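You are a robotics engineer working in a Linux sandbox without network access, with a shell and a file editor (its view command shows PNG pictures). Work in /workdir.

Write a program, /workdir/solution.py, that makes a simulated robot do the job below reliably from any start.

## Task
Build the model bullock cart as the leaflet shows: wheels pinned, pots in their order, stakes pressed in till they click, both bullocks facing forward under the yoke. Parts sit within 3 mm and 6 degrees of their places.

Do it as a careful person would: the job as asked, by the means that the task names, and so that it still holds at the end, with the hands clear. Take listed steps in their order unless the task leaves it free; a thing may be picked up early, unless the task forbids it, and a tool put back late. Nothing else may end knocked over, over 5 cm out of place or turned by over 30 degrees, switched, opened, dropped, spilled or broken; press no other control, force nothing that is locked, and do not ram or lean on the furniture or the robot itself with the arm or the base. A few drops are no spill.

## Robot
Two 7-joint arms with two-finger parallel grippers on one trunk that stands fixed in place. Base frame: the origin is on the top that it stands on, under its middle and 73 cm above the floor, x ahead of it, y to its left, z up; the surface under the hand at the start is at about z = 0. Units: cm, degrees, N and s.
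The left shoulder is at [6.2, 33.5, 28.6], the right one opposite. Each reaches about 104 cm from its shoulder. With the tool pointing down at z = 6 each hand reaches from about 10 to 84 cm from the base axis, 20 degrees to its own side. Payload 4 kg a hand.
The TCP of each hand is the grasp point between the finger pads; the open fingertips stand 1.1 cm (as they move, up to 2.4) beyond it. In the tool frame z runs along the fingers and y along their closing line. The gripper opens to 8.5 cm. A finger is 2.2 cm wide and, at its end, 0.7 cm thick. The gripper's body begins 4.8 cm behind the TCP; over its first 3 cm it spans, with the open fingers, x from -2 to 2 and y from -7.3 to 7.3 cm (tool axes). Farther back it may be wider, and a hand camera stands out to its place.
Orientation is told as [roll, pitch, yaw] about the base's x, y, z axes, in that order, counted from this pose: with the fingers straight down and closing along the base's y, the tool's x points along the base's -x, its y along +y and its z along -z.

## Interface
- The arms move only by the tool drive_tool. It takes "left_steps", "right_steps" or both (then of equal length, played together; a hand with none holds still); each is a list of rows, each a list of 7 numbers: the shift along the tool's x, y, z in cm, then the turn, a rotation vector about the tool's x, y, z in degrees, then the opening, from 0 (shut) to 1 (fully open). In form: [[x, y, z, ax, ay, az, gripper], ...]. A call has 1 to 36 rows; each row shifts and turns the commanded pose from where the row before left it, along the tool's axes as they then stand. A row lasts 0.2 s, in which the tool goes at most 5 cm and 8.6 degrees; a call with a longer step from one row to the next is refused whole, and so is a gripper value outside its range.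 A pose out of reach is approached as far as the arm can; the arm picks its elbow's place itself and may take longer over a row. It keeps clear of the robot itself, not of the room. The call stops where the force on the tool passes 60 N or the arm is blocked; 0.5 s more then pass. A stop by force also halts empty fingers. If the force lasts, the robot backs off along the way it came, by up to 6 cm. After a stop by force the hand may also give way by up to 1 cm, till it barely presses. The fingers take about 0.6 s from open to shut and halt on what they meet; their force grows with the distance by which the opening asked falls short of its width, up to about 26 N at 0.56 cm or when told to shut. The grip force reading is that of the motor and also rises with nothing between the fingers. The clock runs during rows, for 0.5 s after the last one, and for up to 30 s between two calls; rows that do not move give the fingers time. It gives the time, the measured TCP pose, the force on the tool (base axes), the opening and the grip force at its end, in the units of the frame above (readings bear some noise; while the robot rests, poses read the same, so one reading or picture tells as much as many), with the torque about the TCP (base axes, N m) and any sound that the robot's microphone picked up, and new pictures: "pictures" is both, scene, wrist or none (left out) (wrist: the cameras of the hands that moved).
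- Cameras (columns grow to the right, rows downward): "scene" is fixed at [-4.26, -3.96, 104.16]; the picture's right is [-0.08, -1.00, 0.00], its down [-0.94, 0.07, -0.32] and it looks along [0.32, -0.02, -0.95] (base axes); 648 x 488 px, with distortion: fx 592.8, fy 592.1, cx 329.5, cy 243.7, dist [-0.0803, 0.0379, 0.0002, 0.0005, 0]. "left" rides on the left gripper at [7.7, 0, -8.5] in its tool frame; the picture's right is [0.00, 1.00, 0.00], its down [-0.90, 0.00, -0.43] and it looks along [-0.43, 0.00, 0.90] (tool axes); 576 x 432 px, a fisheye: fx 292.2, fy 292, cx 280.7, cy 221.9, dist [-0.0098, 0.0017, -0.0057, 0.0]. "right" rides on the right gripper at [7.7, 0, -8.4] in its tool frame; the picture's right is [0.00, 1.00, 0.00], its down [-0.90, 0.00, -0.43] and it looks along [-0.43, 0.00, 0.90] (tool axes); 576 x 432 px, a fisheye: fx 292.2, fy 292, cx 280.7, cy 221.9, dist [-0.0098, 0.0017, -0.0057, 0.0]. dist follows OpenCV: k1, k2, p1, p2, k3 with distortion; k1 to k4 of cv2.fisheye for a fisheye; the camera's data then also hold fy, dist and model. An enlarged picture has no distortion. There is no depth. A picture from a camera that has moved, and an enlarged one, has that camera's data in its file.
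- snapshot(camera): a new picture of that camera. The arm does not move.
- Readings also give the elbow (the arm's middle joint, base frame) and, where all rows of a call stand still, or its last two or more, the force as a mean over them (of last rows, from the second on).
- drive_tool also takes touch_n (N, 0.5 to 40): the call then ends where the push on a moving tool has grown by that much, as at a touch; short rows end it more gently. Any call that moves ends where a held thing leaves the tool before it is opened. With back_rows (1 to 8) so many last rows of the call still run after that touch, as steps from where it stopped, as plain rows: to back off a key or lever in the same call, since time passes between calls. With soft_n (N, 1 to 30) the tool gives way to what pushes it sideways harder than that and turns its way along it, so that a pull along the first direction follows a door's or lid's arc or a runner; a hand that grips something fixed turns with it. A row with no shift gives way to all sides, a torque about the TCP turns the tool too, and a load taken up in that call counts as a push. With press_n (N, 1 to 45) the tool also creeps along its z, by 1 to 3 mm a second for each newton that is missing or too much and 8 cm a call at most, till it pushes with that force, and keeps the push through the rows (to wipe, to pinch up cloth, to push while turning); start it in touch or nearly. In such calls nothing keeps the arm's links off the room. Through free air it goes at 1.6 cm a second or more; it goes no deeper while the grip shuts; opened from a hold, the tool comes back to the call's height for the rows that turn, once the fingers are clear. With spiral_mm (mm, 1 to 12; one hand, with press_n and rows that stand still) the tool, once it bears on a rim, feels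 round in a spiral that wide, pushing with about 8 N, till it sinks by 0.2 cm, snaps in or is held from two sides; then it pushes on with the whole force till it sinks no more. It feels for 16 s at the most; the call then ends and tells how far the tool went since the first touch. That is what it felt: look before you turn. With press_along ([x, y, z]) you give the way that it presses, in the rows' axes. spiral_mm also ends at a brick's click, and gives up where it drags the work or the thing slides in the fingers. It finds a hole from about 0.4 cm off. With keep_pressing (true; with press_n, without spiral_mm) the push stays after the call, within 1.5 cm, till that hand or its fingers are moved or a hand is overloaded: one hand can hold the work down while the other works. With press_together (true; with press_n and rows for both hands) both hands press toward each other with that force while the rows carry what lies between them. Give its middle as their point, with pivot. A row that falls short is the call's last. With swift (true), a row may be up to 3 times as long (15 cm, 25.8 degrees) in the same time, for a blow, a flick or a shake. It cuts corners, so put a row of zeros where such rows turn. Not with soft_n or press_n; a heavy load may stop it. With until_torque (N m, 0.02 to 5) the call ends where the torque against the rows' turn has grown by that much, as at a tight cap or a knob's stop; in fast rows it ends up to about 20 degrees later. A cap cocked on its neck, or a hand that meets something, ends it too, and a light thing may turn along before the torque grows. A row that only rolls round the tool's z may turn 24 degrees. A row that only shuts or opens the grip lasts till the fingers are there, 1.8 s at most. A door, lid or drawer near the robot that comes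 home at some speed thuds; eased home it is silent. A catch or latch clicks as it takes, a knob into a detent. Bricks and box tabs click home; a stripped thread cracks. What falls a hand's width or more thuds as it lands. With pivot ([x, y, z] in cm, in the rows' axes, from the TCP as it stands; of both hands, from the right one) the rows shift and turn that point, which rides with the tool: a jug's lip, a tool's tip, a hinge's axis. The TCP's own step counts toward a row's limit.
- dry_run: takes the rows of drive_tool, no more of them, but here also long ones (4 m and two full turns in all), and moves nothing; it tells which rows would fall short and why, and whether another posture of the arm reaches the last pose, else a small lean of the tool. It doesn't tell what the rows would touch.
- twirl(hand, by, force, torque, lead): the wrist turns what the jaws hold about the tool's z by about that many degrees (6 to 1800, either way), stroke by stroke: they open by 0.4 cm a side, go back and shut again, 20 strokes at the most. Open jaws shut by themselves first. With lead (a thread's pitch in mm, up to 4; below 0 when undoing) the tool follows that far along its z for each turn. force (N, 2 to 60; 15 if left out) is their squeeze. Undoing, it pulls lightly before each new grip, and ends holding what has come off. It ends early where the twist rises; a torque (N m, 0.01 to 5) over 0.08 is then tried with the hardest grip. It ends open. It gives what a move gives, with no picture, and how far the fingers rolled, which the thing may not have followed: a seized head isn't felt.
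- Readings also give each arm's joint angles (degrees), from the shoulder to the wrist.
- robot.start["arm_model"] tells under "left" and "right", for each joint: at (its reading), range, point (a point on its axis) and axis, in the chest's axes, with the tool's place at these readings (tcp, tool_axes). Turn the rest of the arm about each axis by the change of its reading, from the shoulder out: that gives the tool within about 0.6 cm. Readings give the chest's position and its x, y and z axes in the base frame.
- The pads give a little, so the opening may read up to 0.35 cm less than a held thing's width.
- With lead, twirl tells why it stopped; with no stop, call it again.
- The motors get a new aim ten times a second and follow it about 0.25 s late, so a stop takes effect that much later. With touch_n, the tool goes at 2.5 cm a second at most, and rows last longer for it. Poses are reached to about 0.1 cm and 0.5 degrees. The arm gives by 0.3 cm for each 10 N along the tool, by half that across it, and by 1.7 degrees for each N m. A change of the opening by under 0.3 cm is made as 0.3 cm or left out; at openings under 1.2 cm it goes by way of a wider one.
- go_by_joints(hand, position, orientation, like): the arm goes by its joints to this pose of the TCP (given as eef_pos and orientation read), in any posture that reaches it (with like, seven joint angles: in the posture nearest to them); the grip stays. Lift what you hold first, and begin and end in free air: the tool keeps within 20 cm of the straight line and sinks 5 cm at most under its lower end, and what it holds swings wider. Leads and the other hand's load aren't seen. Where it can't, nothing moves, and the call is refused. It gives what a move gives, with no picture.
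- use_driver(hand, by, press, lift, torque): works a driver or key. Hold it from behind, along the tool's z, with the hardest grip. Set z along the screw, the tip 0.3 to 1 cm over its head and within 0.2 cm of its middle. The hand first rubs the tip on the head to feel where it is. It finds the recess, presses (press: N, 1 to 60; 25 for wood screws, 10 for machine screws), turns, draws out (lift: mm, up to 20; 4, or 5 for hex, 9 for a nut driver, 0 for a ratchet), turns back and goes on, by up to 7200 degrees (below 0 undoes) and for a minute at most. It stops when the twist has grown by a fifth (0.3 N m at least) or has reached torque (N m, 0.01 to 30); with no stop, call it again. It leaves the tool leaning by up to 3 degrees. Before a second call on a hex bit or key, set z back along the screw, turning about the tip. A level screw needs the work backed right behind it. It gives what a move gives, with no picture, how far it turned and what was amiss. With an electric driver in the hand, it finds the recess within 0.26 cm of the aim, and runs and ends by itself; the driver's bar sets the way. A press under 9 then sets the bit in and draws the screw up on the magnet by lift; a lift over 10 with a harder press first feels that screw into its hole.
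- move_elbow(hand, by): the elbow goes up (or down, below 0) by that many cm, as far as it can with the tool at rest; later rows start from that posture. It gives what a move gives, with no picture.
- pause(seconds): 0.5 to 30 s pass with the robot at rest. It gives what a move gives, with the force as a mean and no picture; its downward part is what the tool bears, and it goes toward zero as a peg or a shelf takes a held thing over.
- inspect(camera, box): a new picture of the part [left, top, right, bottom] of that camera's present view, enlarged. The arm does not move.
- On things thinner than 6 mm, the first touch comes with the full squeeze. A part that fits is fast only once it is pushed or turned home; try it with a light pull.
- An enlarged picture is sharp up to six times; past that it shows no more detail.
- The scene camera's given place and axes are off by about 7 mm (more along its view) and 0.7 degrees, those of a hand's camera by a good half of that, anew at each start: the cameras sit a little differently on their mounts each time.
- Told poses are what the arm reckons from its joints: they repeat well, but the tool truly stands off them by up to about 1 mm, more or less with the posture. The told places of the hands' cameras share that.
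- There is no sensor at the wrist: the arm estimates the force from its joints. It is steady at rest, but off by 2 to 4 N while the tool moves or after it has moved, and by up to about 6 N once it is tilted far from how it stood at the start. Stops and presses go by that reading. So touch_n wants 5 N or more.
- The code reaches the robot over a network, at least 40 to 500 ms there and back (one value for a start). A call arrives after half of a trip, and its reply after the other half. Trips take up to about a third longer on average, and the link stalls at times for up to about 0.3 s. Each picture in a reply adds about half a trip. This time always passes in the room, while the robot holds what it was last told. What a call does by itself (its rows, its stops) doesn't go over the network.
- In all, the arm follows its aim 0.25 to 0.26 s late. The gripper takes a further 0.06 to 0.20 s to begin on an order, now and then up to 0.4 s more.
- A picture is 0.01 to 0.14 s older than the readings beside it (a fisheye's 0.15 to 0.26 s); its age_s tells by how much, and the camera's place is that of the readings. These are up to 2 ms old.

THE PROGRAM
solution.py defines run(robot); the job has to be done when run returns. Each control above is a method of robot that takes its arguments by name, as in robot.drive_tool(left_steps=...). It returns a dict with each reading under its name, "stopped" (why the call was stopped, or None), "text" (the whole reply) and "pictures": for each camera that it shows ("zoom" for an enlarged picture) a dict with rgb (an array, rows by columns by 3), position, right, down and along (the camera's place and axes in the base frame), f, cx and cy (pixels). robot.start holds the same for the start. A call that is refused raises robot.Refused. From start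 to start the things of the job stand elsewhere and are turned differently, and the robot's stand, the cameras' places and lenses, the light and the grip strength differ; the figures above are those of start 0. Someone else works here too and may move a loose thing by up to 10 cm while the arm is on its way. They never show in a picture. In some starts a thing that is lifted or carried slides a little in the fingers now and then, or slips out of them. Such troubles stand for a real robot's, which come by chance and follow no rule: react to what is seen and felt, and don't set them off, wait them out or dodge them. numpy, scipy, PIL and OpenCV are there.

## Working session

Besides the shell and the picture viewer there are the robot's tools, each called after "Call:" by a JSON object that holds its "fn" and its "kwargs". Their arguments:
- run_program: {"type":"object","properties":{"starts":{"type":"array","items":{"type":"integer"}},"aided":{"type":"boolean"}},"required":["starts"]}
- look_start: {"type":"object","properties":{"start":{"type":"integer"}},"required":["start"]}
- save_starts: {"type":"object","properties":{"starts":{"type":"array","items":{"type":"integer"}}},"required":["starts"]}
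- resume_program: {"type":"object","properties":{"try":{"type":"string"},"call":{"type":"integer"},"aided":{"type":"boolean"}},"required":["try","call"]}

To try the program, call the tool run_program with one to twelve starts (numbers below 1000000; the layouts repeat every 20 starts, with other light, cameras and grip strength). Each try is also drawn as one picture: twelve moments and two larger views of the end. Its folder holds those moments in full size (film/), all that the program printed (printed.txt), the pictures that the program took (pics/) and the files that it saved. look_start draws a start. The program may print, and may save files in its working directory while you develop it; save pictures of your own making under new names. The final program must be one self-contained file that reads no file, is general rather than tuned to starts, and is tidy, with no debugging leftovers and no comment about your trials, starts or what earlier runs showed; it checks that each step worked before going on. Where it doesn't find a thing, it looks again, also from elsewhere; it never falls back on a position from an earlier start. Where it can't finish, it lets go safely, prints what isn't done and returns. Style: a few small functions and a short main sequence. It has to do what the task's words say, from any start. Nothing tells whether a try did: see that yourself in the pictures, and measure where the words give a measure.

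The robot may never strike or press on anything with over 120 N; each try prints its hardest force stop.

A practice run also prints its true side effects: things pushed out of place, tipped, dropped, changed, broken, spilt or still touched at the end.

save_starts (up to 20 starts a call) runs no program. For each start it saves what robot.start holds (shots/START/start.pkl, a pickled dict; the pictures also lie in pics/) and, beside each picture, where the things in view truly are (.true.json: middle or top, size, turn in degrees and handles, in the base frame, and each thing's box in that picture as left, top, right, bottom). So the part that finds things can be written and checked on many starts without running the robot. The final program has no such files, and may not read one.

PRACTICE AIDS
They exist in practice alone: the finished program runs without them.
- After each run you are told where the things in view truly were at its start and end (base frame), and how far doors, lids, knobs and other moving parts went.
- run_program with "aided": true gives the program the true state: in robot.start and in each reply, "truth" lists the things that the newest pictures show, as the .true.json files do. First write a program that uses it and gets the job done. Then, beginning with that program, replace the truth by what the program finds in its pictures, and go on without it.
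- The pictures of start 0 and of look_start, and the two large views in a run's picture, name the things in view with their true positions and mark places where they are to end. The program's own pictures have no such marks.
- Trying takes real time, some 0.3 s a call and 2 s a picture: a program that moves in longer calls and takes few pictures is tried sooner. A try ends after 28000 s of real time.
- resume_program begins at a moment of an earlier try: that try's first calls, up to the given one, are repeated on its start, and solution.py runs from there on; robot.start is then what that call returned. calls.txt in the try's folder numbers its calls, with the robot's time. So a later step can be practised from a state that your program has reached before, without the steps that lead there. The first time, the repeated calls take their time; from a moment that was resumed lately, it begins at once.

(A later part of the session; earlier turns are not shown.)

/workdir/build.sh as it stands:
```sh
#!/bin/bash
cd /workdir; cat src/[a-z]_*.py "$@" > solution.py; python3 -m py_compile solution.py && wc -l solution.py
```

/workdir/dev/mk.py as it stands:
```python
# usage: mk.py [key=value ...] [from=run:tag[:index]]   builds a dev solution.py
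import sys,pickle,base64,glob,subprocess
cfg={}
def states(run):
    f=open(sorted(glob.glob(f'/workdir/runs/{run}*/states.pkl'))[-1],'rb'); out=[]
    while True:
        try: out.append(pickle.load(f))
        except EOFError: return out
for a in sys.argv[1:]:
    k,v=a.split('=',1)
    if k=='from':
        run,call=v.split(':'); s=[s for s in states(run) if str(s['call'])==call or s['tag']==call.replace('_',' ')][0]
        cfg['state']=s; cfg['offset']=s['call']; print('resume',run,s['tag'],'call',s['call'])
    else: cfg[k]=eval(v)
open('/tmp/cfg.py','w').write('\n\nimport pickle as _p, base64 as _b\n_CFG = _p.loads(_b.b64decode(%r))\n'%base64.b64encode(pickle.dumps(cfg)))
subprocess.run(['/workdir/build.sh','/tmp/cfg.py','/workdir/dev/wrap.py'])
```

```bash
cd /workdir && python3 dev/mk.py
```

```text
1679 solution.py
```

Call:
{"fn": "run_program", "kwargs": {"starts": [2,3,4,5,6,7], "aided": true}}

```text
start 2: the program ran to its end; ended at 1039 s after 639 calls; force stops 0; side effects: none; picture: runs/016_start2/film.png
truly, at the start (base frame, cm): cart body middle [35.8, -4.5, 4.8], turned 93.0 degrees; cart wheel middle [22.6, 21.0, 5.1], turned 0.0 degrees; brass linchpin middle [27.4, 26.5, 2.2], turned 0.0 degrees; side rail middle [26.0, -41.8, 1.1], turned 0.0 degrees; toy bullock middle [24.5, -33.0, 5.1], turned 0.0 degrees; cart wheel middle [36.6, 21.1, 5.1], turned 0.0 degrees; brass linchpin middle [31.8, 26.5, 2.2], turned 0.0 degrees; side rail middle [26.0, -37.6, 1.1], turned 0.0 degrees; toy bullock middle [24.5, -27.8, 5.1], turned 0.0 degrees; orange pot middle [41.5, -28.6, 3.1], turned 0.0 degrees; purple pot middle [41.5, -41.0, 3.1], turned 0.0 degrees; teal pot middle [41.5, -34.8, 3.1], turned 0.0 degrees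; red yoke middle [36.6, -32.3, 1.1], turned 0.0 degrees; yellow stake middle [18.6, 33.2, 3.5], turned 0.0 degrees; yellow stake middle [23.0, 33.2, 3.5], turned 0.0 degrees; yellow stake middle [27.4, 33.2, 3.5], turned 0.0 degrees
truly, at the end (base frame, cm): cart body middle [35.8, -4.5, 4.8], turned 93.0 degrees; cart wheel middle [30.5, -13.2, 6.3], turned -87.0 degrees; brass linchpin middle [28.5, -13.3, 6.8], turned -174.0 degrees; side rail middle [39.4, -12.8, 12.3], turned -88.0 degrees; toy bullock middle [31.7, 2.9, 6.1], turned 93.0 degrees; cart wheel middle [42.1, -12.7, 6.3], turned -87.0 degrees; brass linchpin middle [43.8, -12.7, 6.7], turned 17.0 degrees; side rail middle [33.1, -13.1, 12.3], turned -88.0 degrees; toy bullock middle [39.3, 3.2, 6.1], turned 93.0 degrees; orange pot middle [36.3, -17.5, 10.2], turned 17.0 degrees; purple pot middle [36.1, -13.0, 10.2], turned 62.0 degrees; teal pot middle [35.9, -8.4, 10.2], turned 47.0 degrees; red yoke middle [35.4, 5.3, 8.7], turned -88.0 degrees; yellow stake middle [32.7, -7.1, 10.4], turned -177.0 degrees; yellow stake middle [33.0, -13.1, 10.4], turned 177.0 degrees; yellow stake middle [33.3, -19.1, 10.4], turned -115.0 degrees
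Trying again: the rail slipped from the right hand's grip.

start 3: the program ran to its end; ended at 992 s after 578 calls; force stops 0; side effects: none; picture: runs/016_start3/film.png
truly, at the start (base frame, cm): cart body middle [35.5, 0.6, 4.8], turned -96.0 degrees; cart wheel middle [29.7, 25.7, 5.1], turned 2.0 degrees; brass linchpin middle [34.3, 31.4, 2.2], turned 2.0 degrees; side rail middle [31.7, -39.5, 1.1], turned 5.0 degrees; toy bullock middle [29.5, -30.9, 5.1], turned 5.0 degrees; cart wheel middle [43.7, 26.2, 5.1], turned 2.0 degrees; brass linchpin middle [38.7, 31.5, 2.2], turned 2.0 degrees; side rail middle [31.3, -35.3, 1.1], turned 5.0 degrees; toy bullock middle [29.0, -25.7, 5.1], turned 5.0 degrees; orange pot middle [46.0, -25.1, 3.1], turned 5.0 degrees; purple pot middle [47.0, -37.4, 3.1], turned 5.0 degrees; teal pot middle [46.5, -31.2, 3.1], turned 5.0 degrees; red yoke middle [41.4, -29.2, 1.1], turned 5.0 degrees; yellow stake middle [25.3, 37.7, 3.5], turned 2.0 degrees; yellow stake middle [29.7, 37.9, 3.5], turned 2.0 degrees; yellow stake middle [34.1, 38.1, 3.5], turned 2.0 degrees
truly, at the end (base frame, cm): cart body middle [35.6, 0.6, 4.8], turned -96.0 degrees; cart wheel middle [42.1, 8.5, 6.3], turned -96.0 degrees; brass linchpin middle [44.0, 8.4, 6.7], turned -19.0 degrees; side rail middle [33.1, 9.4, 12.3], turned 84.0 degrees; toy bullock middle [31.1, -6.5, 6.1], turned -96.0 degrees; cart wheel middle [30.7, 9.6, 6.3], turned -96.0 degrees; brass linchpin middle [28.8, 9.8, 6.7], turned 57.0 degrees; side rail middle [39.6, 8.7, 12.3], turned 84.0 degrees; toy bullock middle [38.5, -7.2, 6.1], turned -96.0 degrees; orange pot middle [36.8, 13.7, 10.2], turned 59.0 degrees; purple pot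 middle [36.4, 9.1, 10.2], turned 60.0 degrees; teal pot middle [35.9, 4.5, 10.2], turned 59.0 degrees; red yoke middle [34.6, -9.1, 8.7], turned -96.0 degrees; yellow stake middle [39.0, 2.8, 10.4], turned -34.0 degrees; yellow stake middle [39.6, 8.8, 10.4], turned -49.0 degrees; yellow stake middle [40.2, 14.7, 10.4], turned -4.0 degrees

start 4: the program ran to its end; ended at 973 s after 535 calls; force stops 0; side effects: none; picture: runs/016_start4/film.png
truly, at the start (base frame, cm): cart body middle [36.1, -14.9, 4.8], turned -94.0 degrees; cart wheel middle [29.8, 9.2, 5.1], turned 5.0 degrees; brass linchpin middle [34.1, 15.1, 2.2], turned 5.0 degrees; side rail middle [31.7, -54.5, 1.1], turned 5.0 degrees; toy bullock middle [29.5, -45.9, 5.1], turned 5.0 degrees; cart wheel middle [43.7, 10.5, 5.1], turned 5.0 degrees; brass linchpin middle [38.4, 15.5, 2.2], turned 5.0 degrees; side rail middle [31.3, -50.3, 1.1], turned 5.0 degrees; toy bullock middle [29.1, -40.7, 5.1], turned 5.0 degrees; orange pot middle [46.0, -40.1, 3.1], turned 5.0 degrees; purple pot middle [47.1, -52.4, 3.1], turned 5.0 degrees; teal pot middle [46.6, -46.2, 3.1], turned 5.0 degrees; red yoke middle [41.5, -44.2, 1.1], turned 5.0 degrees; yellow stake middle [24.7, 20.9, 3.5], turned 5.0 degrees; yellow stake middle [29.0, 21.4, 3.5], turned 5.0 degrees; yellow stake middle [33.4, 21.8, 3.5], turned 5.0 degrees
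truly, at the end (base frame, cm): cart body middle [36.1, -14.9, 4.8], turned -94.0 degrees; cart wheel middle [42.3, -6.8, 6.3], turned 86.0 degrees; brass linchpin middle [44.3, -6.8, 6.7], turned 32.0 degrees; side rail middle [31.7, -54.5, 1.1], turned 5.0 degrees; toy bullock middle [29.5, -45.9, 5.1], turned 5.0 degrees; cart wheel middle [31.0, -6.0, 6.3], turned -94.0 degrees; brass linchpin middle [29.0, -5.9, 6.7], turned 31.0 degrees; side rail middle [31.3, -50.3, 1.1], turned 5.0 degrees; toy bullock middle [29.1, -40.7, 5.1], turned 5.0 degrees; orange pot middle [36.9, -1.8, 10.2], turned 62.0 degrees; purple pot middle [36.7, -6.4, 10.2], turned 77.0 degrees; teal pot middle [36.3, -11.0, 10.2], turned 61.0 degrees; red yoke middle [41.5, -44.2, 1.1], turned 5.0 degrees; yellow stake middle [24.7, 20.9, 3.5], turned 5.0 degrees; yellow stake middle [29.0, 21.4, 3.5], turned 5.0 degrees; yellow stake middle [40.2, -0.6, 10.4], turned 49.0 degrees
Trying again: the right hand has no free way to [29.1 21.4 10.4].
Trying again: the right hand has no free way to [29.1 21.4 10.4].
Trying again: the right hand has no free way to [29.1 21.4 10.4].
Trying again: the right hand has no free way to [29.1 21.4 10.4].
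Trying again: the right hand has no free way to [29.1 21.4 10.4].
Trying again: the right hand has no free way to [29.1 21.4 10.4].
Not finished: the right hand has no free way to [29.1 21.4 10.4]. Not built in: stake, stake, rail, rail, bullock, bullock, yoke.

start 5: the program ran to its end; ended at 1038 s after 612 calls; force stops 0; side effects: none; picture: runs/016_start5/film.png
truly, at the start (base frame, cm): cart body middle [32.0, 0.3, 4.8], turned -102.0 degrees; cart wheel middle [24.8, 24.8, 5.1], turned 0.0 degrees; brass linchpin middle [29.6, 30.3, 2.2], turned 0.0 degrees; side rail middle [25.9, -37.3, 1.1], turned 1.0 degrees; toy bullock middle [24.3, -28.5, 5.1], turned 1.0 degrees; cart wheel middle [38.8, 24.8, 5.1], turned 0.0 degrees; brass linchpin middle [34.0, 30.3, 2.2], turned 0.0 degrees; side rail middle [25.8, -33.1, 1.1], turned 1.0 degrees; toy bullock middle [24.2, -23.3, 5.1], turned 1.0 degrees; orange pot middle [41.2, -23.9, 3.1], turned 1.0 degrees; purple pot middle [41.3, -36.3, 3.1], turned 1.0 degrees; teal pot middle [41.3, -30.1, 3.1], turned 1.0 degrees; red yoke middle [36.3, -27.6, 1.1], turned 1.0 degrees; yellow stake middle [20.8, 37.0, 3.5], turned 0.0 degrees; yellow stake middle [25.2, 37.0, 3.5], turned 0.0 degrees; yellow stake middle [29.6, 37.0, 3.5], turned 0.0 degrees
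truly, at the end (base frame, cm): cart body middle [32.0, 0.3, 4.8], turned -102.0 degrees; cart wheel middle [39.3, 7.4, 6.3], turned -102.0 degrees; brass linchpin middle [41.3, 7.1, 6.7], turned -26.0 degrees; side rail middle [30.7, 9.3, 12.3], turned 78.0 degrees; toy bullock middle [34.2, -7.8, 6.1], turned -102.0 degrees; cart wheel middle [28.2, 9.8, 6.3], turned -102.0 degrees; brass linchpin middle [26.3, 10.1, 6.7], turned -132.0 degrees; side rail middle [36.9, 7.9, 12.3], turned 78.0 degrees; toy bullock middle [26.7, -6.3, 6.1], turned -102.0 degrees; orange pot middle [34.7, 13.1, 10.2], turned 50.0 degrees; purple pot middle [33.7, 8.6, 10.2], turned 64.0 degrees; teal pot middle [32.8, 4.1, 10.2], turned 49.0 degrees; red yoke middle [30.1, -9.3, 8.7], turned -102.0 degrees; yellow stake middle [35.7, 2.1, 10.4], turned -42.0 degrees; yellow stake middle [36.9, 7.9, 10.4], turned -27.0 degrees; yellow stake middle [38.1, 13.8, 10.4], turned -26.0 degrees
Trying again: the left hand has no free way to [ 21.7 -28.7  12.8].

start 6: the program ran to its end; ended at 767 s after 579 calls; force stops 0; side effects: none; picture: runs/016_start6/film.png
truly, at the start (base frame, cm): cart body middle [37.1, -3.7, 4.8], turned -87.0 degrees; cart wheel middle [28.2, 20.7, 5.1], turned -1.0 degrees; brass linchpin middle [33.1, 26.1, 2.2], turned -1.0 degrees; side rail middle [31.3, -41.6, 1.1], turned -1.0 degrees; toy bullock middle [29.9, -32.8, 5.1], turned -1.0 degrees; cart wheel middle [42.2, 20.5, 5.1], turned -1.0 degrees; brass linchpin middle [37.5, 26.1, 2.2], turned -1.0 degrees; side rail middle [31.3, -37.4, 1.1], turned -1.0 degrees; toy bullock middle [30.0, -27.6, 5.1], turned -1.0 degrees; orange pot middle [46.9, -28.6, 3.1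], turned -1.0 degrees; purple pot middle [46.8, -41.0, 3.1], turned -1.0 degrees; teal pot middle [46.8, -34.8, 3.1], turned -1.0 degrees; red yoke middle [42.0, -32.2, 1.1], turned -1.0 degrees; yellow stake middle [24.5, 33.0, 3.5], turned -1.0 degrees; yellow stake middle [28.9, 32.9, 3.5], turned -1.0 degrees; yellow stake middle [33.3, 32.8, 3.5], turned -1.0 degrees
truly, at the end (base frame, cm): cart body middle [37.1, -3.7, 4.8], turned -87.0 degrees; cart wheel middle [42.5, 5.0, 6.3], turned -87.0 degrees; brass linchpin middle [44.4, 5.2, 6.7], turned 1.0 degrees; side rail middle [33.5, 4.5, 12.3], turned 93.0 degrees; toy bullock middle [41.2, -11.0, 6.1], turned -87.0 degrees; cart wheel middle [31.0, 4.5, 6.3], turned -87.0 degrees; brass linchpin middle [29.0, 4.4, 6.8], turned -44.0 degrees; side rail middle [39.8, 4.9, 12.3], turned 93.0 degrees; toy bullock middle [33.7, -11.4, 6.1], turned -87.0 degrees; orange pot middle [36.4, 9.5, 10.2], turned 47.0 degrees; purple pot middle [36.7, 4.7, 10.2], turned 63.0 degrees; teal pot middle [37.0, 0.2, 10.2], turned 46.0 degrees; red yoke middle [37.5, -13.5, 8.7], turned -88.0 degrees; yellow stake middle [40.2, -1.1, 10.4], turned 2.0 degrees; yellow stake middle [39.9, 4.9, 10.4], turned -44.0 degrees; yellow stake middle [39.6, 10.9, 10.4], turned 1.0 degrees

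start 7: the program ran to its end; ended at 909 s after 554 calls; force stops 0; side effects: none; picture: runs/016_start7/film.png
truly, at the start (base frame, cm): cart body middle [38.0, -13.1, 4.8], turned -90.0 degrees; cart wheel middle [27.6, 10.5, 5.1], turned -1.0 degrees; brass linchpin middle [32.5, 15.9, 2.2], turned -1.0 degrees; side rail middle [31.4, -54.5, 1.1], turned 7.0 degrees; toy bullock middle [29.0, -45.9, 5.1], turned 7.0 degrees; cart wheel middle [41.6, 10.2, 5.1], turned -1.0 degrees; brass linchpin middle [36.9, 15.8, 2.2], turned -1.0 degrees; side rail middle [30.9, -50.3, 1.1], turned 7.0 degrees; toy bullock middle [28.4, -40.7, 5.1], turned 7.0 degrees; orange pot middle [45.3, -39.6, 3.1], turned 7.0 degrees; purple pot middle [46.7, -51.9, 3.1], turned 7.0 degrees; teal pot middle [46.0, -45.7, 3.1], turned 7.0 degrees; red yoke middle [40.9, -43.8, 1.1], turned 7.0 degrees; yellow stake middle [23.8, 22.7, 3.5], turned -1.0 degrees; yellow stake middle [28.2, 22.7, 3.5], turned -1.0 degrees; yellow stake middle [32.6, 22.6, 3.5], turned -1.0 degrees
truly, at the end (base frame, cm): cart body middle [38.0, -13.0, 4.8], turned -90.0 degrees; cart wheel middle [43.7, -4.5, 6.3], turned 90.0 degrees; brass linchpin middle [45.7, -4.5, 6.7], turned 29.0 degrees; side rail middle [31.4, -54.5, 1.1], turned 7.0 degrees; toy bullock middle [29.0, -45.9, 5.1], turned 7.0 degrees; cart wheel middle [32.3, -4.6, 6.3], turned -90.0 degrees; brass linchpin middle [30.4, -4.6, 6.7], turned 59.0 degrees; side rail middle [30.9, -50.3, 1.1], turned 7.0 degrees; toy bullock middle [28.4, -40.7, 5.1], turned 7.0 degrees; orange pot middle [38.0, 0.0, 10.2], turned 67.0 degrees; purple pot middle [38.0, -4.6, 10.2], turned 82.0 degrees; teal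 pot middle [37.9, -9.2, 10.2], turned 68.0 degrees; red yoke middle [40.9, -43.8, 1.1], turned 7.0 degrees; yellow stake middle [23.8, 22.7, 3.5], turned -1.0 degrees; yellow stake middle [41.2, -4.5, 10.4], turned -1.0 degrees; yellow stake middle [41.2, 1.5, 10.4], turned 43.0 degrees
Trying again: the right hand has no free way to [23.8 22.8 10.4].
Trying again: the right hand has no free way to [23.8 22.8 10.4].
Trying again: the right hand has no free way to [23.8 22.8 10.4].
Trying again: the right hand has no free way to [23.8 22.8 10.4].
Trying again: the right hand has no free way to [23.8 22.8 10.4].
Trying again: the right hand has no free way to [23.8 22.8 10.4].
Not finished: the right hand has no free way to [23.8 22.8 10.4]. Not built in: stake, rail, rail, bullock, bullock, yoke.
```

```bash
cd /workdir; python3 dev/judge.py 016 -q; grep -A400 '!! trouble' runs/016_start2/log.txt | grep -v '^   #' | head -36 | cut -c1-190; grep -h -A1 'read_pot' runs/016*/log.txt | grep read_pot
```

```text
016_start2 640 calls 0s wheel1:0.10/16 linch2:0.15/7 linch3:0.15/4 worst 0.20 orange pot
016_start3 579 calls 0s linch2:0.11/6 linch3:0.18/8 worst 0.21 rail
016_start4 536 calls 0s
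016_start5 613 calls 0s wheel1:0.05/14 linch2:0.12/7 linch3:0.10/8 worst 0.17 yoke
016_start6 580 calls 0s linch2:0.05/5 linch3:0.12/7 worst 0.18 wheel
016_start7 555 calls 0s
!! trouble 14 the rail slipped from the right hand's grip call 465 ['fetch', 'move', 'follow', 'order']
>> Trying again: the rail slipped from the right hand's grip.
== free call 465
  fit cart mark 0.74 at [ 36.15 -12.97  -0.06] step [-0.06 -0.05 -0.06 -0.05  0.11  0.03]
  fit wheel mark 0.32 at [ 42.   -12.72   6.17] step [ 0.14 -0.   -0.06 -0.04  0.91 -0.1 ]
  fit wheel mark 0.40 at [ 30.48 -13.21   6.17] step [ 0.02  0.   -0.09  0.03 -0.69  0.54]
  fit linchpin mark 0.45 at [ 43.75 -12.75   6.82] step [-0.06 -0.12 -0.01  3.02  2.14 -0.01]
  fit linchpin mark 0.26 at [ 28.54 -13.23   6.89] step [ 0.02  0.07  0.04 -4.19  3.95  0.  ]
  fit orange pot mark 0.54 at [ 36.3 -17.5   7.6] step [-0.07  0.06 -0.05 -0.   -0.02  0.  ]
  fit purple pot mark 0.52 at [ 36.14 -12.96   7.62] step [-0.02  0.01 -0.02  0.47 -0.39 -0.  ]
  fit teal pot mark 0.59 at [35.91 -8.36  7.61] step [-0.05  0.01 -0.03  0.21 -0.43 -0.  ]
  fit stake mark 0.25 at [ 39.67 -18.79   8.43] step [ 0.04  0.03 -0.01 -0.05 -0.5   0.  ]
  fit stake mark 0.23 at [ 39.39 -12.83   8.4 ] step [ 0.03 -0.01 -0.03 -0.12 -0.31  0.  ]
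  fit stake mark 0.29 at [39.1  -6.87  8.4 ] step [ 0.   -0.04 -0.03 -0.34 -0.05  0.  ]
  fit stake mark 0.58 at [ 33.23 -19.11   8.43] step [-0.   -0.01 -0.02 -0.43  0.11  0.  ]
  fit stake mark 0.43 at [ 32.88 -13.11   8.43] step [-0.09 -0.   -0.02 -0.17  1.31 -0.  ]
  fit stake mark 0.62 at [32.65 -7.11  8.39] step [-0.05 -0.01 -0.05 -0.15  0.59 -0.  ]
  fit rail mark 0.80 at [ 39.39 -12.84  11.7 ] step [ 0.02 -0.01 -0.04  0.04  1.12 -0.25]
== fill 14 rail [ 0.   3.2 11.8] call 493
  find rail 9 got [([26.3, -37.4, 0.6], [-0.0, 0.0, 1.0])] marks [0.78, 0.78, 0.78, 0.78, 0.77, 0.77, 0.77, 0.77] 5.3s
  find rail 9 got [([26.3, -37.4, 0.6], [-0.0, 0.0, 1.0])] marks [0.77, 0.77, 0.77, 0.77, 0.77, 0.77, 0.76, 0.76] 5.0s
  direct_way 1.57 r w1.40 1.2s
  fit rail mark 0.93 at [ 26.31 -37.42   0.6 ] step [ 0.04 -0.03 -0.   -0.01 -0.19 -0.11]
  fit rail mark 0.87 at [ 26.37 -37.45   0.6 ] step [ 0.06 -0.03 -0.   -0.   -0.05 -0.02]
  fit rail mark 0.73 at [-6.03  0.05  4.6 ] step [-0.04  0.05 -0.    0.16 -0.12 -0.19]
  fit rail mark 0.74 at [-6.13  0.04  4.68] step [-0.13  0.04  0.08  0.69 -0.37 -0.37]
  fit rail mark 0.75 at [-6.14  0.04  4.69] step [-0.22  0.04 -0.2   0.69 -0.39 -0.37]
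  fit rail mark 0.55 at [-5.61  0.03  4.64] step [ 0.24  0.03 -0.54  0.58 -3.18 -0.51]
  fit rail mark 0.39 at [-6.02  0.04  4.6 ] step [ 0.01 -0.01  0.    0.03 -0.01  0.25]
  fit rail mark 0.69 at [-5.97  0.04  4.96] step [ 0.06 -0.    0.36 -0.07  2.89  0.09]
  fit rail mark 0.69 at [-5.99  0.04  4.98] step [-0.04 -0.    0.09 -0.1   2.85  0.09]
  fit rail mark 0.46 at [-5.58  0.05  4.89] step [ 0.3  -0.   -0.29 -0.15  0.98  0.01]
  fit cart mark 0.74 at [ 36.22 -12.89  -0.03] step [ 0.07  0.08 -0.03  0.11  0.03 -0.17]
  fit rail mark 0.63 at [-5.99  0.04  4.98] step [ 0.   -0.    0.    0.    0.02  0.03]
  fit rail mark 0.63 at [-6.01  0.04  4.99] step [-0.01 -0.    0.01 -0.   -0.    0.03]
  fit rail mark 0.63 at [-6.03  0.04  5.01] step [-0.12 -0.   -0.25 -0.01 -0.05  0.05]
  read_pot_order ('orange', 'purple', 'teal') 0.1s
  read_pot_order ('orange', 'purple', 'teal') 0.1s
  read_pot_order ('orange', 'purple', 'teal') 0.1s
  read_pot_order ('orange', 'purple', 'teal') 0.1s
  read_pot_order ('orange', 'purple', 'teal') 0.1s
  read_pot_order ('orange', 'purple', 'teal') 0.1s
```

View /workdir/runs/016_start6/film.png

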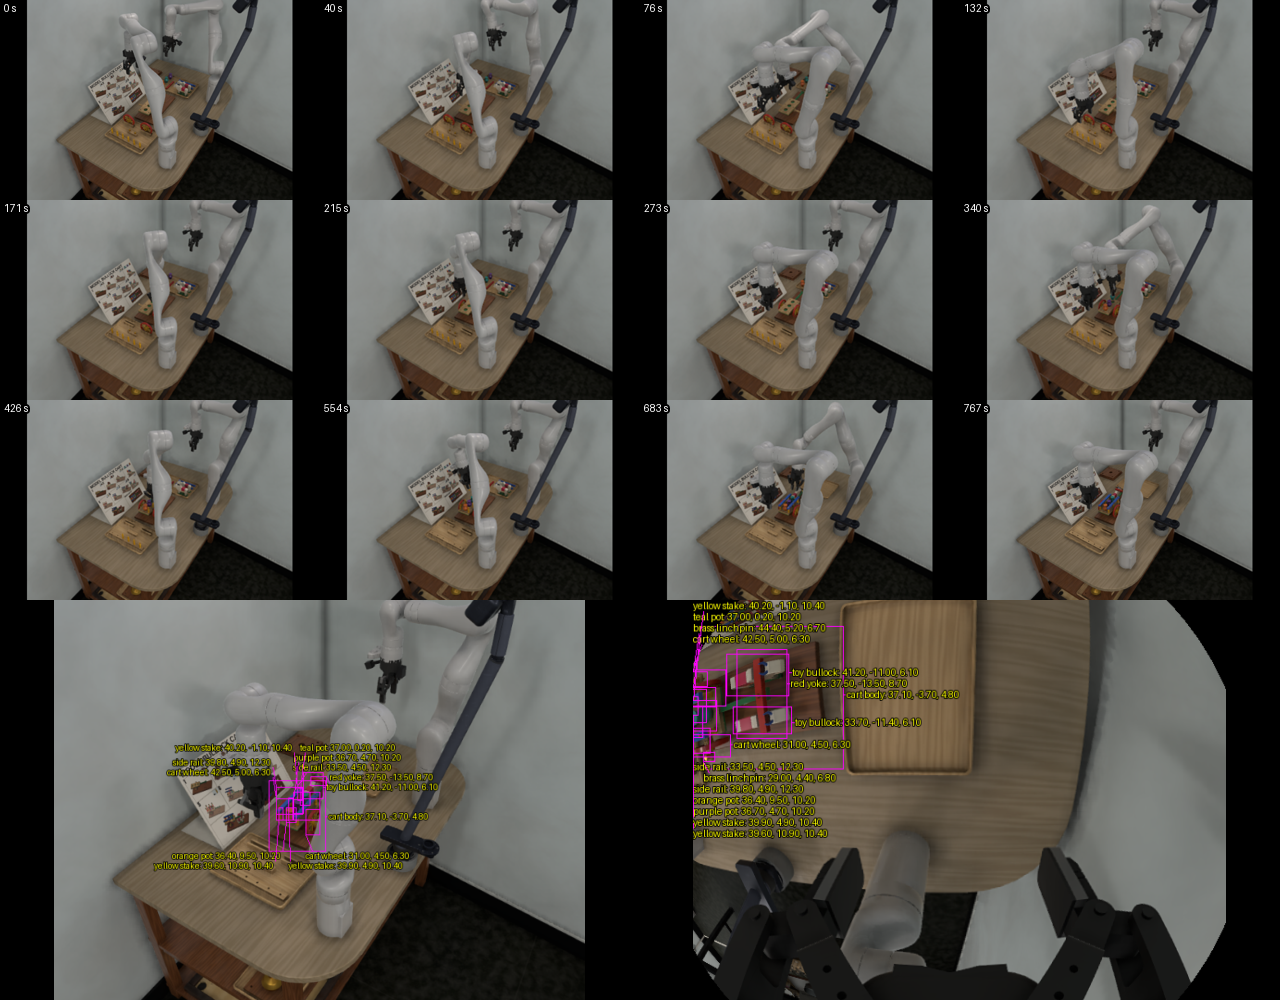

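```bash
cd /workdir; ls; wc -l src/*.py; cat build.sh; cat dev/mk.py; cat dev/wrap.py
```

```text
__pycache__
build.sh
dev
pics
runs
shots
solution.py
src
start0
v
   68 src/a_head.py
  144 src/b_shape.py
  119 src/c_parts.py
  112 src/d_kinds.py
  164 src/e_view.py
   97 src/f_find.py
  153 src/g_arm.py
  215 src/h_plan.py
  187 src/i_site.py
  288 src/j_work.py
 1547 total
#!/bin/bash
cd /workdir; cat src/[a-z]_*.py "$@" > solution.py; python3 -m py_compile solution.py && wc -l solution.py
# usage: mk.py [key=value ...] [from=run:tag[:index]]   builds a dev solution.py
import sys,pickle,base64,glob,subprocess
cfg={}
def states(run):
    f=open(sorted(glob.glob(f'/workdir/runs/{run}*/states.pkl'))[-1],'rb'); out=[]
    while True:
        try: out.append(pickle.load(f))
        except EOFError: return out
for a in sys.argv[1:]:
    k,v=a.split('=',1)
    if k=='from':
        run,call=v.split(':'); s=[s for s in states(run) if str(s['call'])==call or s['tag']==call.replace('_',' ')][0]
        cfg['state']=s; cfg['offset']=s['call']; print('resume',run,s['tag'],'call',s['call'])
    else: cfg[k]=eval(v)
open('/tmp/cfg.py','w').write('\n\nimport pickle as _p, base64 as _b\n_CFG = _p.loads(_b.b64decode(%r))\n'%base64.b64encode(pickle.dumps(cfg)))
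subprocess.run(['/workdir/build.sh','/tmp/cfg.py','/workdir/dev/wrap.py'])


# ---- development wrapper (not part of the final program)
import pickle as _pk, time as _time, traceback as _tb
np.set_printoptions(precision=2, suppress=True, linewidth=200)
class _Spy:
    def __init__(s, robot):
        s._r = robot; s.start = robot.start; s.Refused = robot.Refused; s.n = 0; s.ids = {}; s.truth = robot.start.get('truth')
        s.f = open('replies.pkl', 'wb'); _pk.dump(dict(robot.start), s.f)
    def __getattr__(s, name):
        def call(**a):
            r = getattr(s._r, name)(**a); s.n += 1
            _pk.dump((name, a, dict(r)), s.f); s.f.flush()
            if r.get('truth'): s.truth = r['truth']
            for p in (r.get('pictures') or {}).values(): s.ids[id(p)] = s.n
            side = 'left' if 'left_steps' in a else 'right' if 'right_steps' in a else a.get('hand') or a.get('camera')
            heard = [l for l in r['text'].splitlines() if l.startswith('heard')]
            if name == 'drive_tool':
                o = {k: v for k, v in a.items() if not k.endswith('steps')}
                _log(f"   #{s.n} {side[0]} {len(a[side+'_steps'])}r", o or '', np.array(r[side+'_eef_pos']), np.array(r[side+'_orientation']), 'F', np.array(r[side+'_ft_force']), 'w', r[side+'_width'], (r['stopped'] or '')[:60], *heard)
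            else: _log(f"   #{s.n} {name} {side}", r.get('stopped') or '', *heard)
            return r
        return call
_LOG = []
def _log(*a):
    if not _LOG: _LOG.append(open('log.txt', 'w'))
    print(*a, file=_LOG[0], flush=True)
def _wrap(name, show):
    f = globals()[name]
    def g(*a, **k):
        r = f(*a, **k); show(r, *a, **k); return r
    globals()[name] = g
_FITS = []
def _show_fit(r, views, thing, blocks, *a, **k):
    if _QUIET: return
    _log(f"  fit {thing.kind.name} mark {r[0]:.2f} at", r[1].pose[:3, 3], 'step', step_between(thing.pose, r[1].pose))
    if not _FITS: _FITS.append(open('fits.pkl', 'wb'))
    _pk.dump(dict(call=_SPY[0].n, kind=thing.kind.name, views=[(_SPY[0].ids.get(id(v.picture)), v.tool, v.pose, v.width, v.tint) for v in views], before=thing.pose, after=r[1].pose, mark=r[0],
                  extra=[b.corners for b in thing.extra.blocks], blocks=[np.float32(b.corners) for b in blocks], args=a), _FITS[0]); _FITS[0].flush()
_wrap('fit', _show_fit)
_QUIET = []
_CFG = globals().get('_CFG', {})
_fit1 = fit
_MARKS = []
def fit(*a, **k):
    r = _fit1(*a, **k); _MARKS.append((round(float(r[0]), 2), r[1].pose[:3, 3].round(1).tolist())); return r
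_find0 = Survey.find
def _find(self, rests, count, *a, **k):
    _QUIET.append(1); t = _time.time(); _MARKS.clear(); r = _find0(self, rests, count, *a, **k); _QUIET.pop()
    _log('  find', rests[0].kind.name, len(rests), 'got', [(x.pose[:3, 3].round(1).tolist(), x.pose[:3, 2].round(2).tolist()) for x in r][:2], 'marks', [m for m, _ in sorted(_MARKS, reverse=True)[:8]], '%.1fs' % (_time.time() - t)); return r
Survey.find = _find
def _timed(name, show):
    f = globals()[name]
    def g(*a, **k):
        t = _time.time(); r = f(*a, **k); _log('  ' + name, show(r), '%.1fs' % (_time.time() - t)); return r
    globals()[name] = g
_way = lambda w: '%.2f %s w%.2f' % (w.price, w.hand.side[0], w.grip.width) if w.hand else 'none'
_timed('direct_way', _way); _timed('rescue_way', _way); _timed('handover', lambda r: _way(r[0]) + ' %s' % (r[1][:3, 3] if r[1] is not None else '')); _timed('read_pot_order', str)
_SEATS, _NOW = [], {}
_KINDS = {k.name: k for k in KIT}
def _save(site, tag):
    s = dict(tag=tag, call=_SPY[0].n + _CFG.get('offset', 0), hands=[(h.mount, h.tint, h.opening, h.span, h.origin, h.mishaps, h.load and (h.load.kind.name, h.load.pose)) for h in site.hands],
             busy=site.busy and site.busy.side, cart=site.cart.pose, leaflet=site.leaflet.pose, fixed=[b.corners for b in site.fixed],
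             loose=[(t.kind.name, t.pose, bool(t.extra.blocks)) for t in site.loose], built=[_SEATS.index(x) for x in site.built], unsure=site.unsure, lost_at=site.lost_at,
             arm_model=_SPY[0].start['arm_model'], lens={k: {**v, 'rgb': v['rgb'].shape} for k, v in _SPY[0].start['pictures'].items()})
    with open('states.pkl', 'ab') as f: _pk.dump(s, f)
def _restore(robot, s):
    robot.start = dict(robot.start); robot.start['arm_model'] = s['arm_model']
    robot.start['pictures'] = {k: {**v, 'rgb': np.zeros(v['rgb'], np.uint8)} for k, v in s['lens'].items()}
    site = Site(robot)
    for h, v in zip(site.hands, s['hands']):
        h.mount, h.tint, h.opening, h.span, h.origin, h.mishaps, load = v
        h.load = load and Thing(_KINDS[load[0]], load[1])
        if h.side == s['busy']: site.busy = h
    site.cart, site.leaflet, site.fixed = Thing(CART, s['cart']), Thing(LEAFLET, s['leaflet']), [Block(c) for c in s['fixed']]
    site.loose = [Thing(_KINDS[n], p, _KINDS[n].rack if r else Shape()) for n, p, r in s['loose']]
    seats = seats_for(('orange', 'purple', 'teal')); _SEATS[:] = seats
    site.record([seats[i] for i in s['built']]); site.unsure, site.lost_at = s['unsure'], s['lost_at']
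    return site, seats
class _Stop(Exception): pass
_fill0 = fill
def fill(site, seat):
    i = _SEATS.index(seat)
    if i > _CFG.get('stop', 99): raise _Stop('stopped before seat %d' % i)
    _NOW['seat'] = i; _save(site, 'fill %d' % i)
    _log('== fill', i, seat.kind.name, seat.pose[:3, 3], 'call', _SPY[0].n)
    try: return _fill0(site, seat)
    except Trouble as e:
        _log('!! trouble', i, e, 'call', _SPY[0].n, [f.name for f in _tb.extract_tb(e.__traceback__)][2:6]); raise
_free0 = free_hands
def free_hands(site):
    if site.unsure: _save(site, 'free')
    _log('== free', 'call', _SPY[0].n); return _free0(site)
_build0 = build
def build(site, seats):
    _SEATS[:] = seats
    while True:
        try: return _build0(site, _SEATS if not _CFG.get('skip') else [s for s in seats if s not in _NOW.get('skipped', [])])
        except Trouble as e:
            if not _CFG.get('skip') or len(_NOW.get('skipped', [])) > 3: raise
            _log('!! SKIPPED', _NOW['seat'], e); site.unsure = True
            _NOW.setdefault('skipped', []).extend(s for s in seats if s.kind is seats[_NOW['seat']].kind and s not in site.built)
_hover0 = Site.hover
def _hover(self, hand, goal):
    i = _NOW.get('seat')
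    if hand.load and i in _CFG.get('drops', ()) and i not in _NOW.setdefault('dropped', []):
        _NOW['dropped'].append(i)
        if 'rng' not in _NOW: _NOW['rng'] = np.random.default_rng(int(abs(self.cart.pose[0, 3]) * 1000) + _CFG.get('seed', 0))
        path = route(hand, goal, self.blocks() + self.other(hand).blocks, 4); hand.move(path[0])
        k = int(_NOW['rng'].uniform(0.0, 1.0) * len(path)); poses = (path + [path[-1]] * 3)[:k + 3][:36]
        rows = [[*map(float, step_between(np.eye(4), inverse(a) @ b)), 0.0 if j < len(poses) - 3 else (hand.span + 1.2) / 8.5] for j, (a, b) in enumerate(zip([hand.pose] + poses, poses))]
        _log('!! test drop', i, k, len(path)); hand.order('drive_tool', **{hand.side + '_steps': rows}); hand.open_to(0)
    return _hover0(self, hand, goal)
Site.hover = _hover
_run0, _SPY = run, []
def print(*a, file=None, **k):
    import builtins
    if file is None: _log('>>', *a)
    if file is not None or not str(a[0]).startswith('Trying') or not _CFG.get('drops'): builtins.print(*a, file=file, **k)
def run(robot):
    _SPY[:] = [_Spy(robot)]
    try:
        if 'state' in _CFG:
            site, seats = _restore(_SPY[0], _CFG['state']); build(site, seats); free_hands(site)
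        else: _run0(_SPY[0])
    except Exception:
        _log(_tb.format_exc()); print(_tb.format_exc().splitlines()[-1])
    _SPY[0].snapshot(camera='scene')
```

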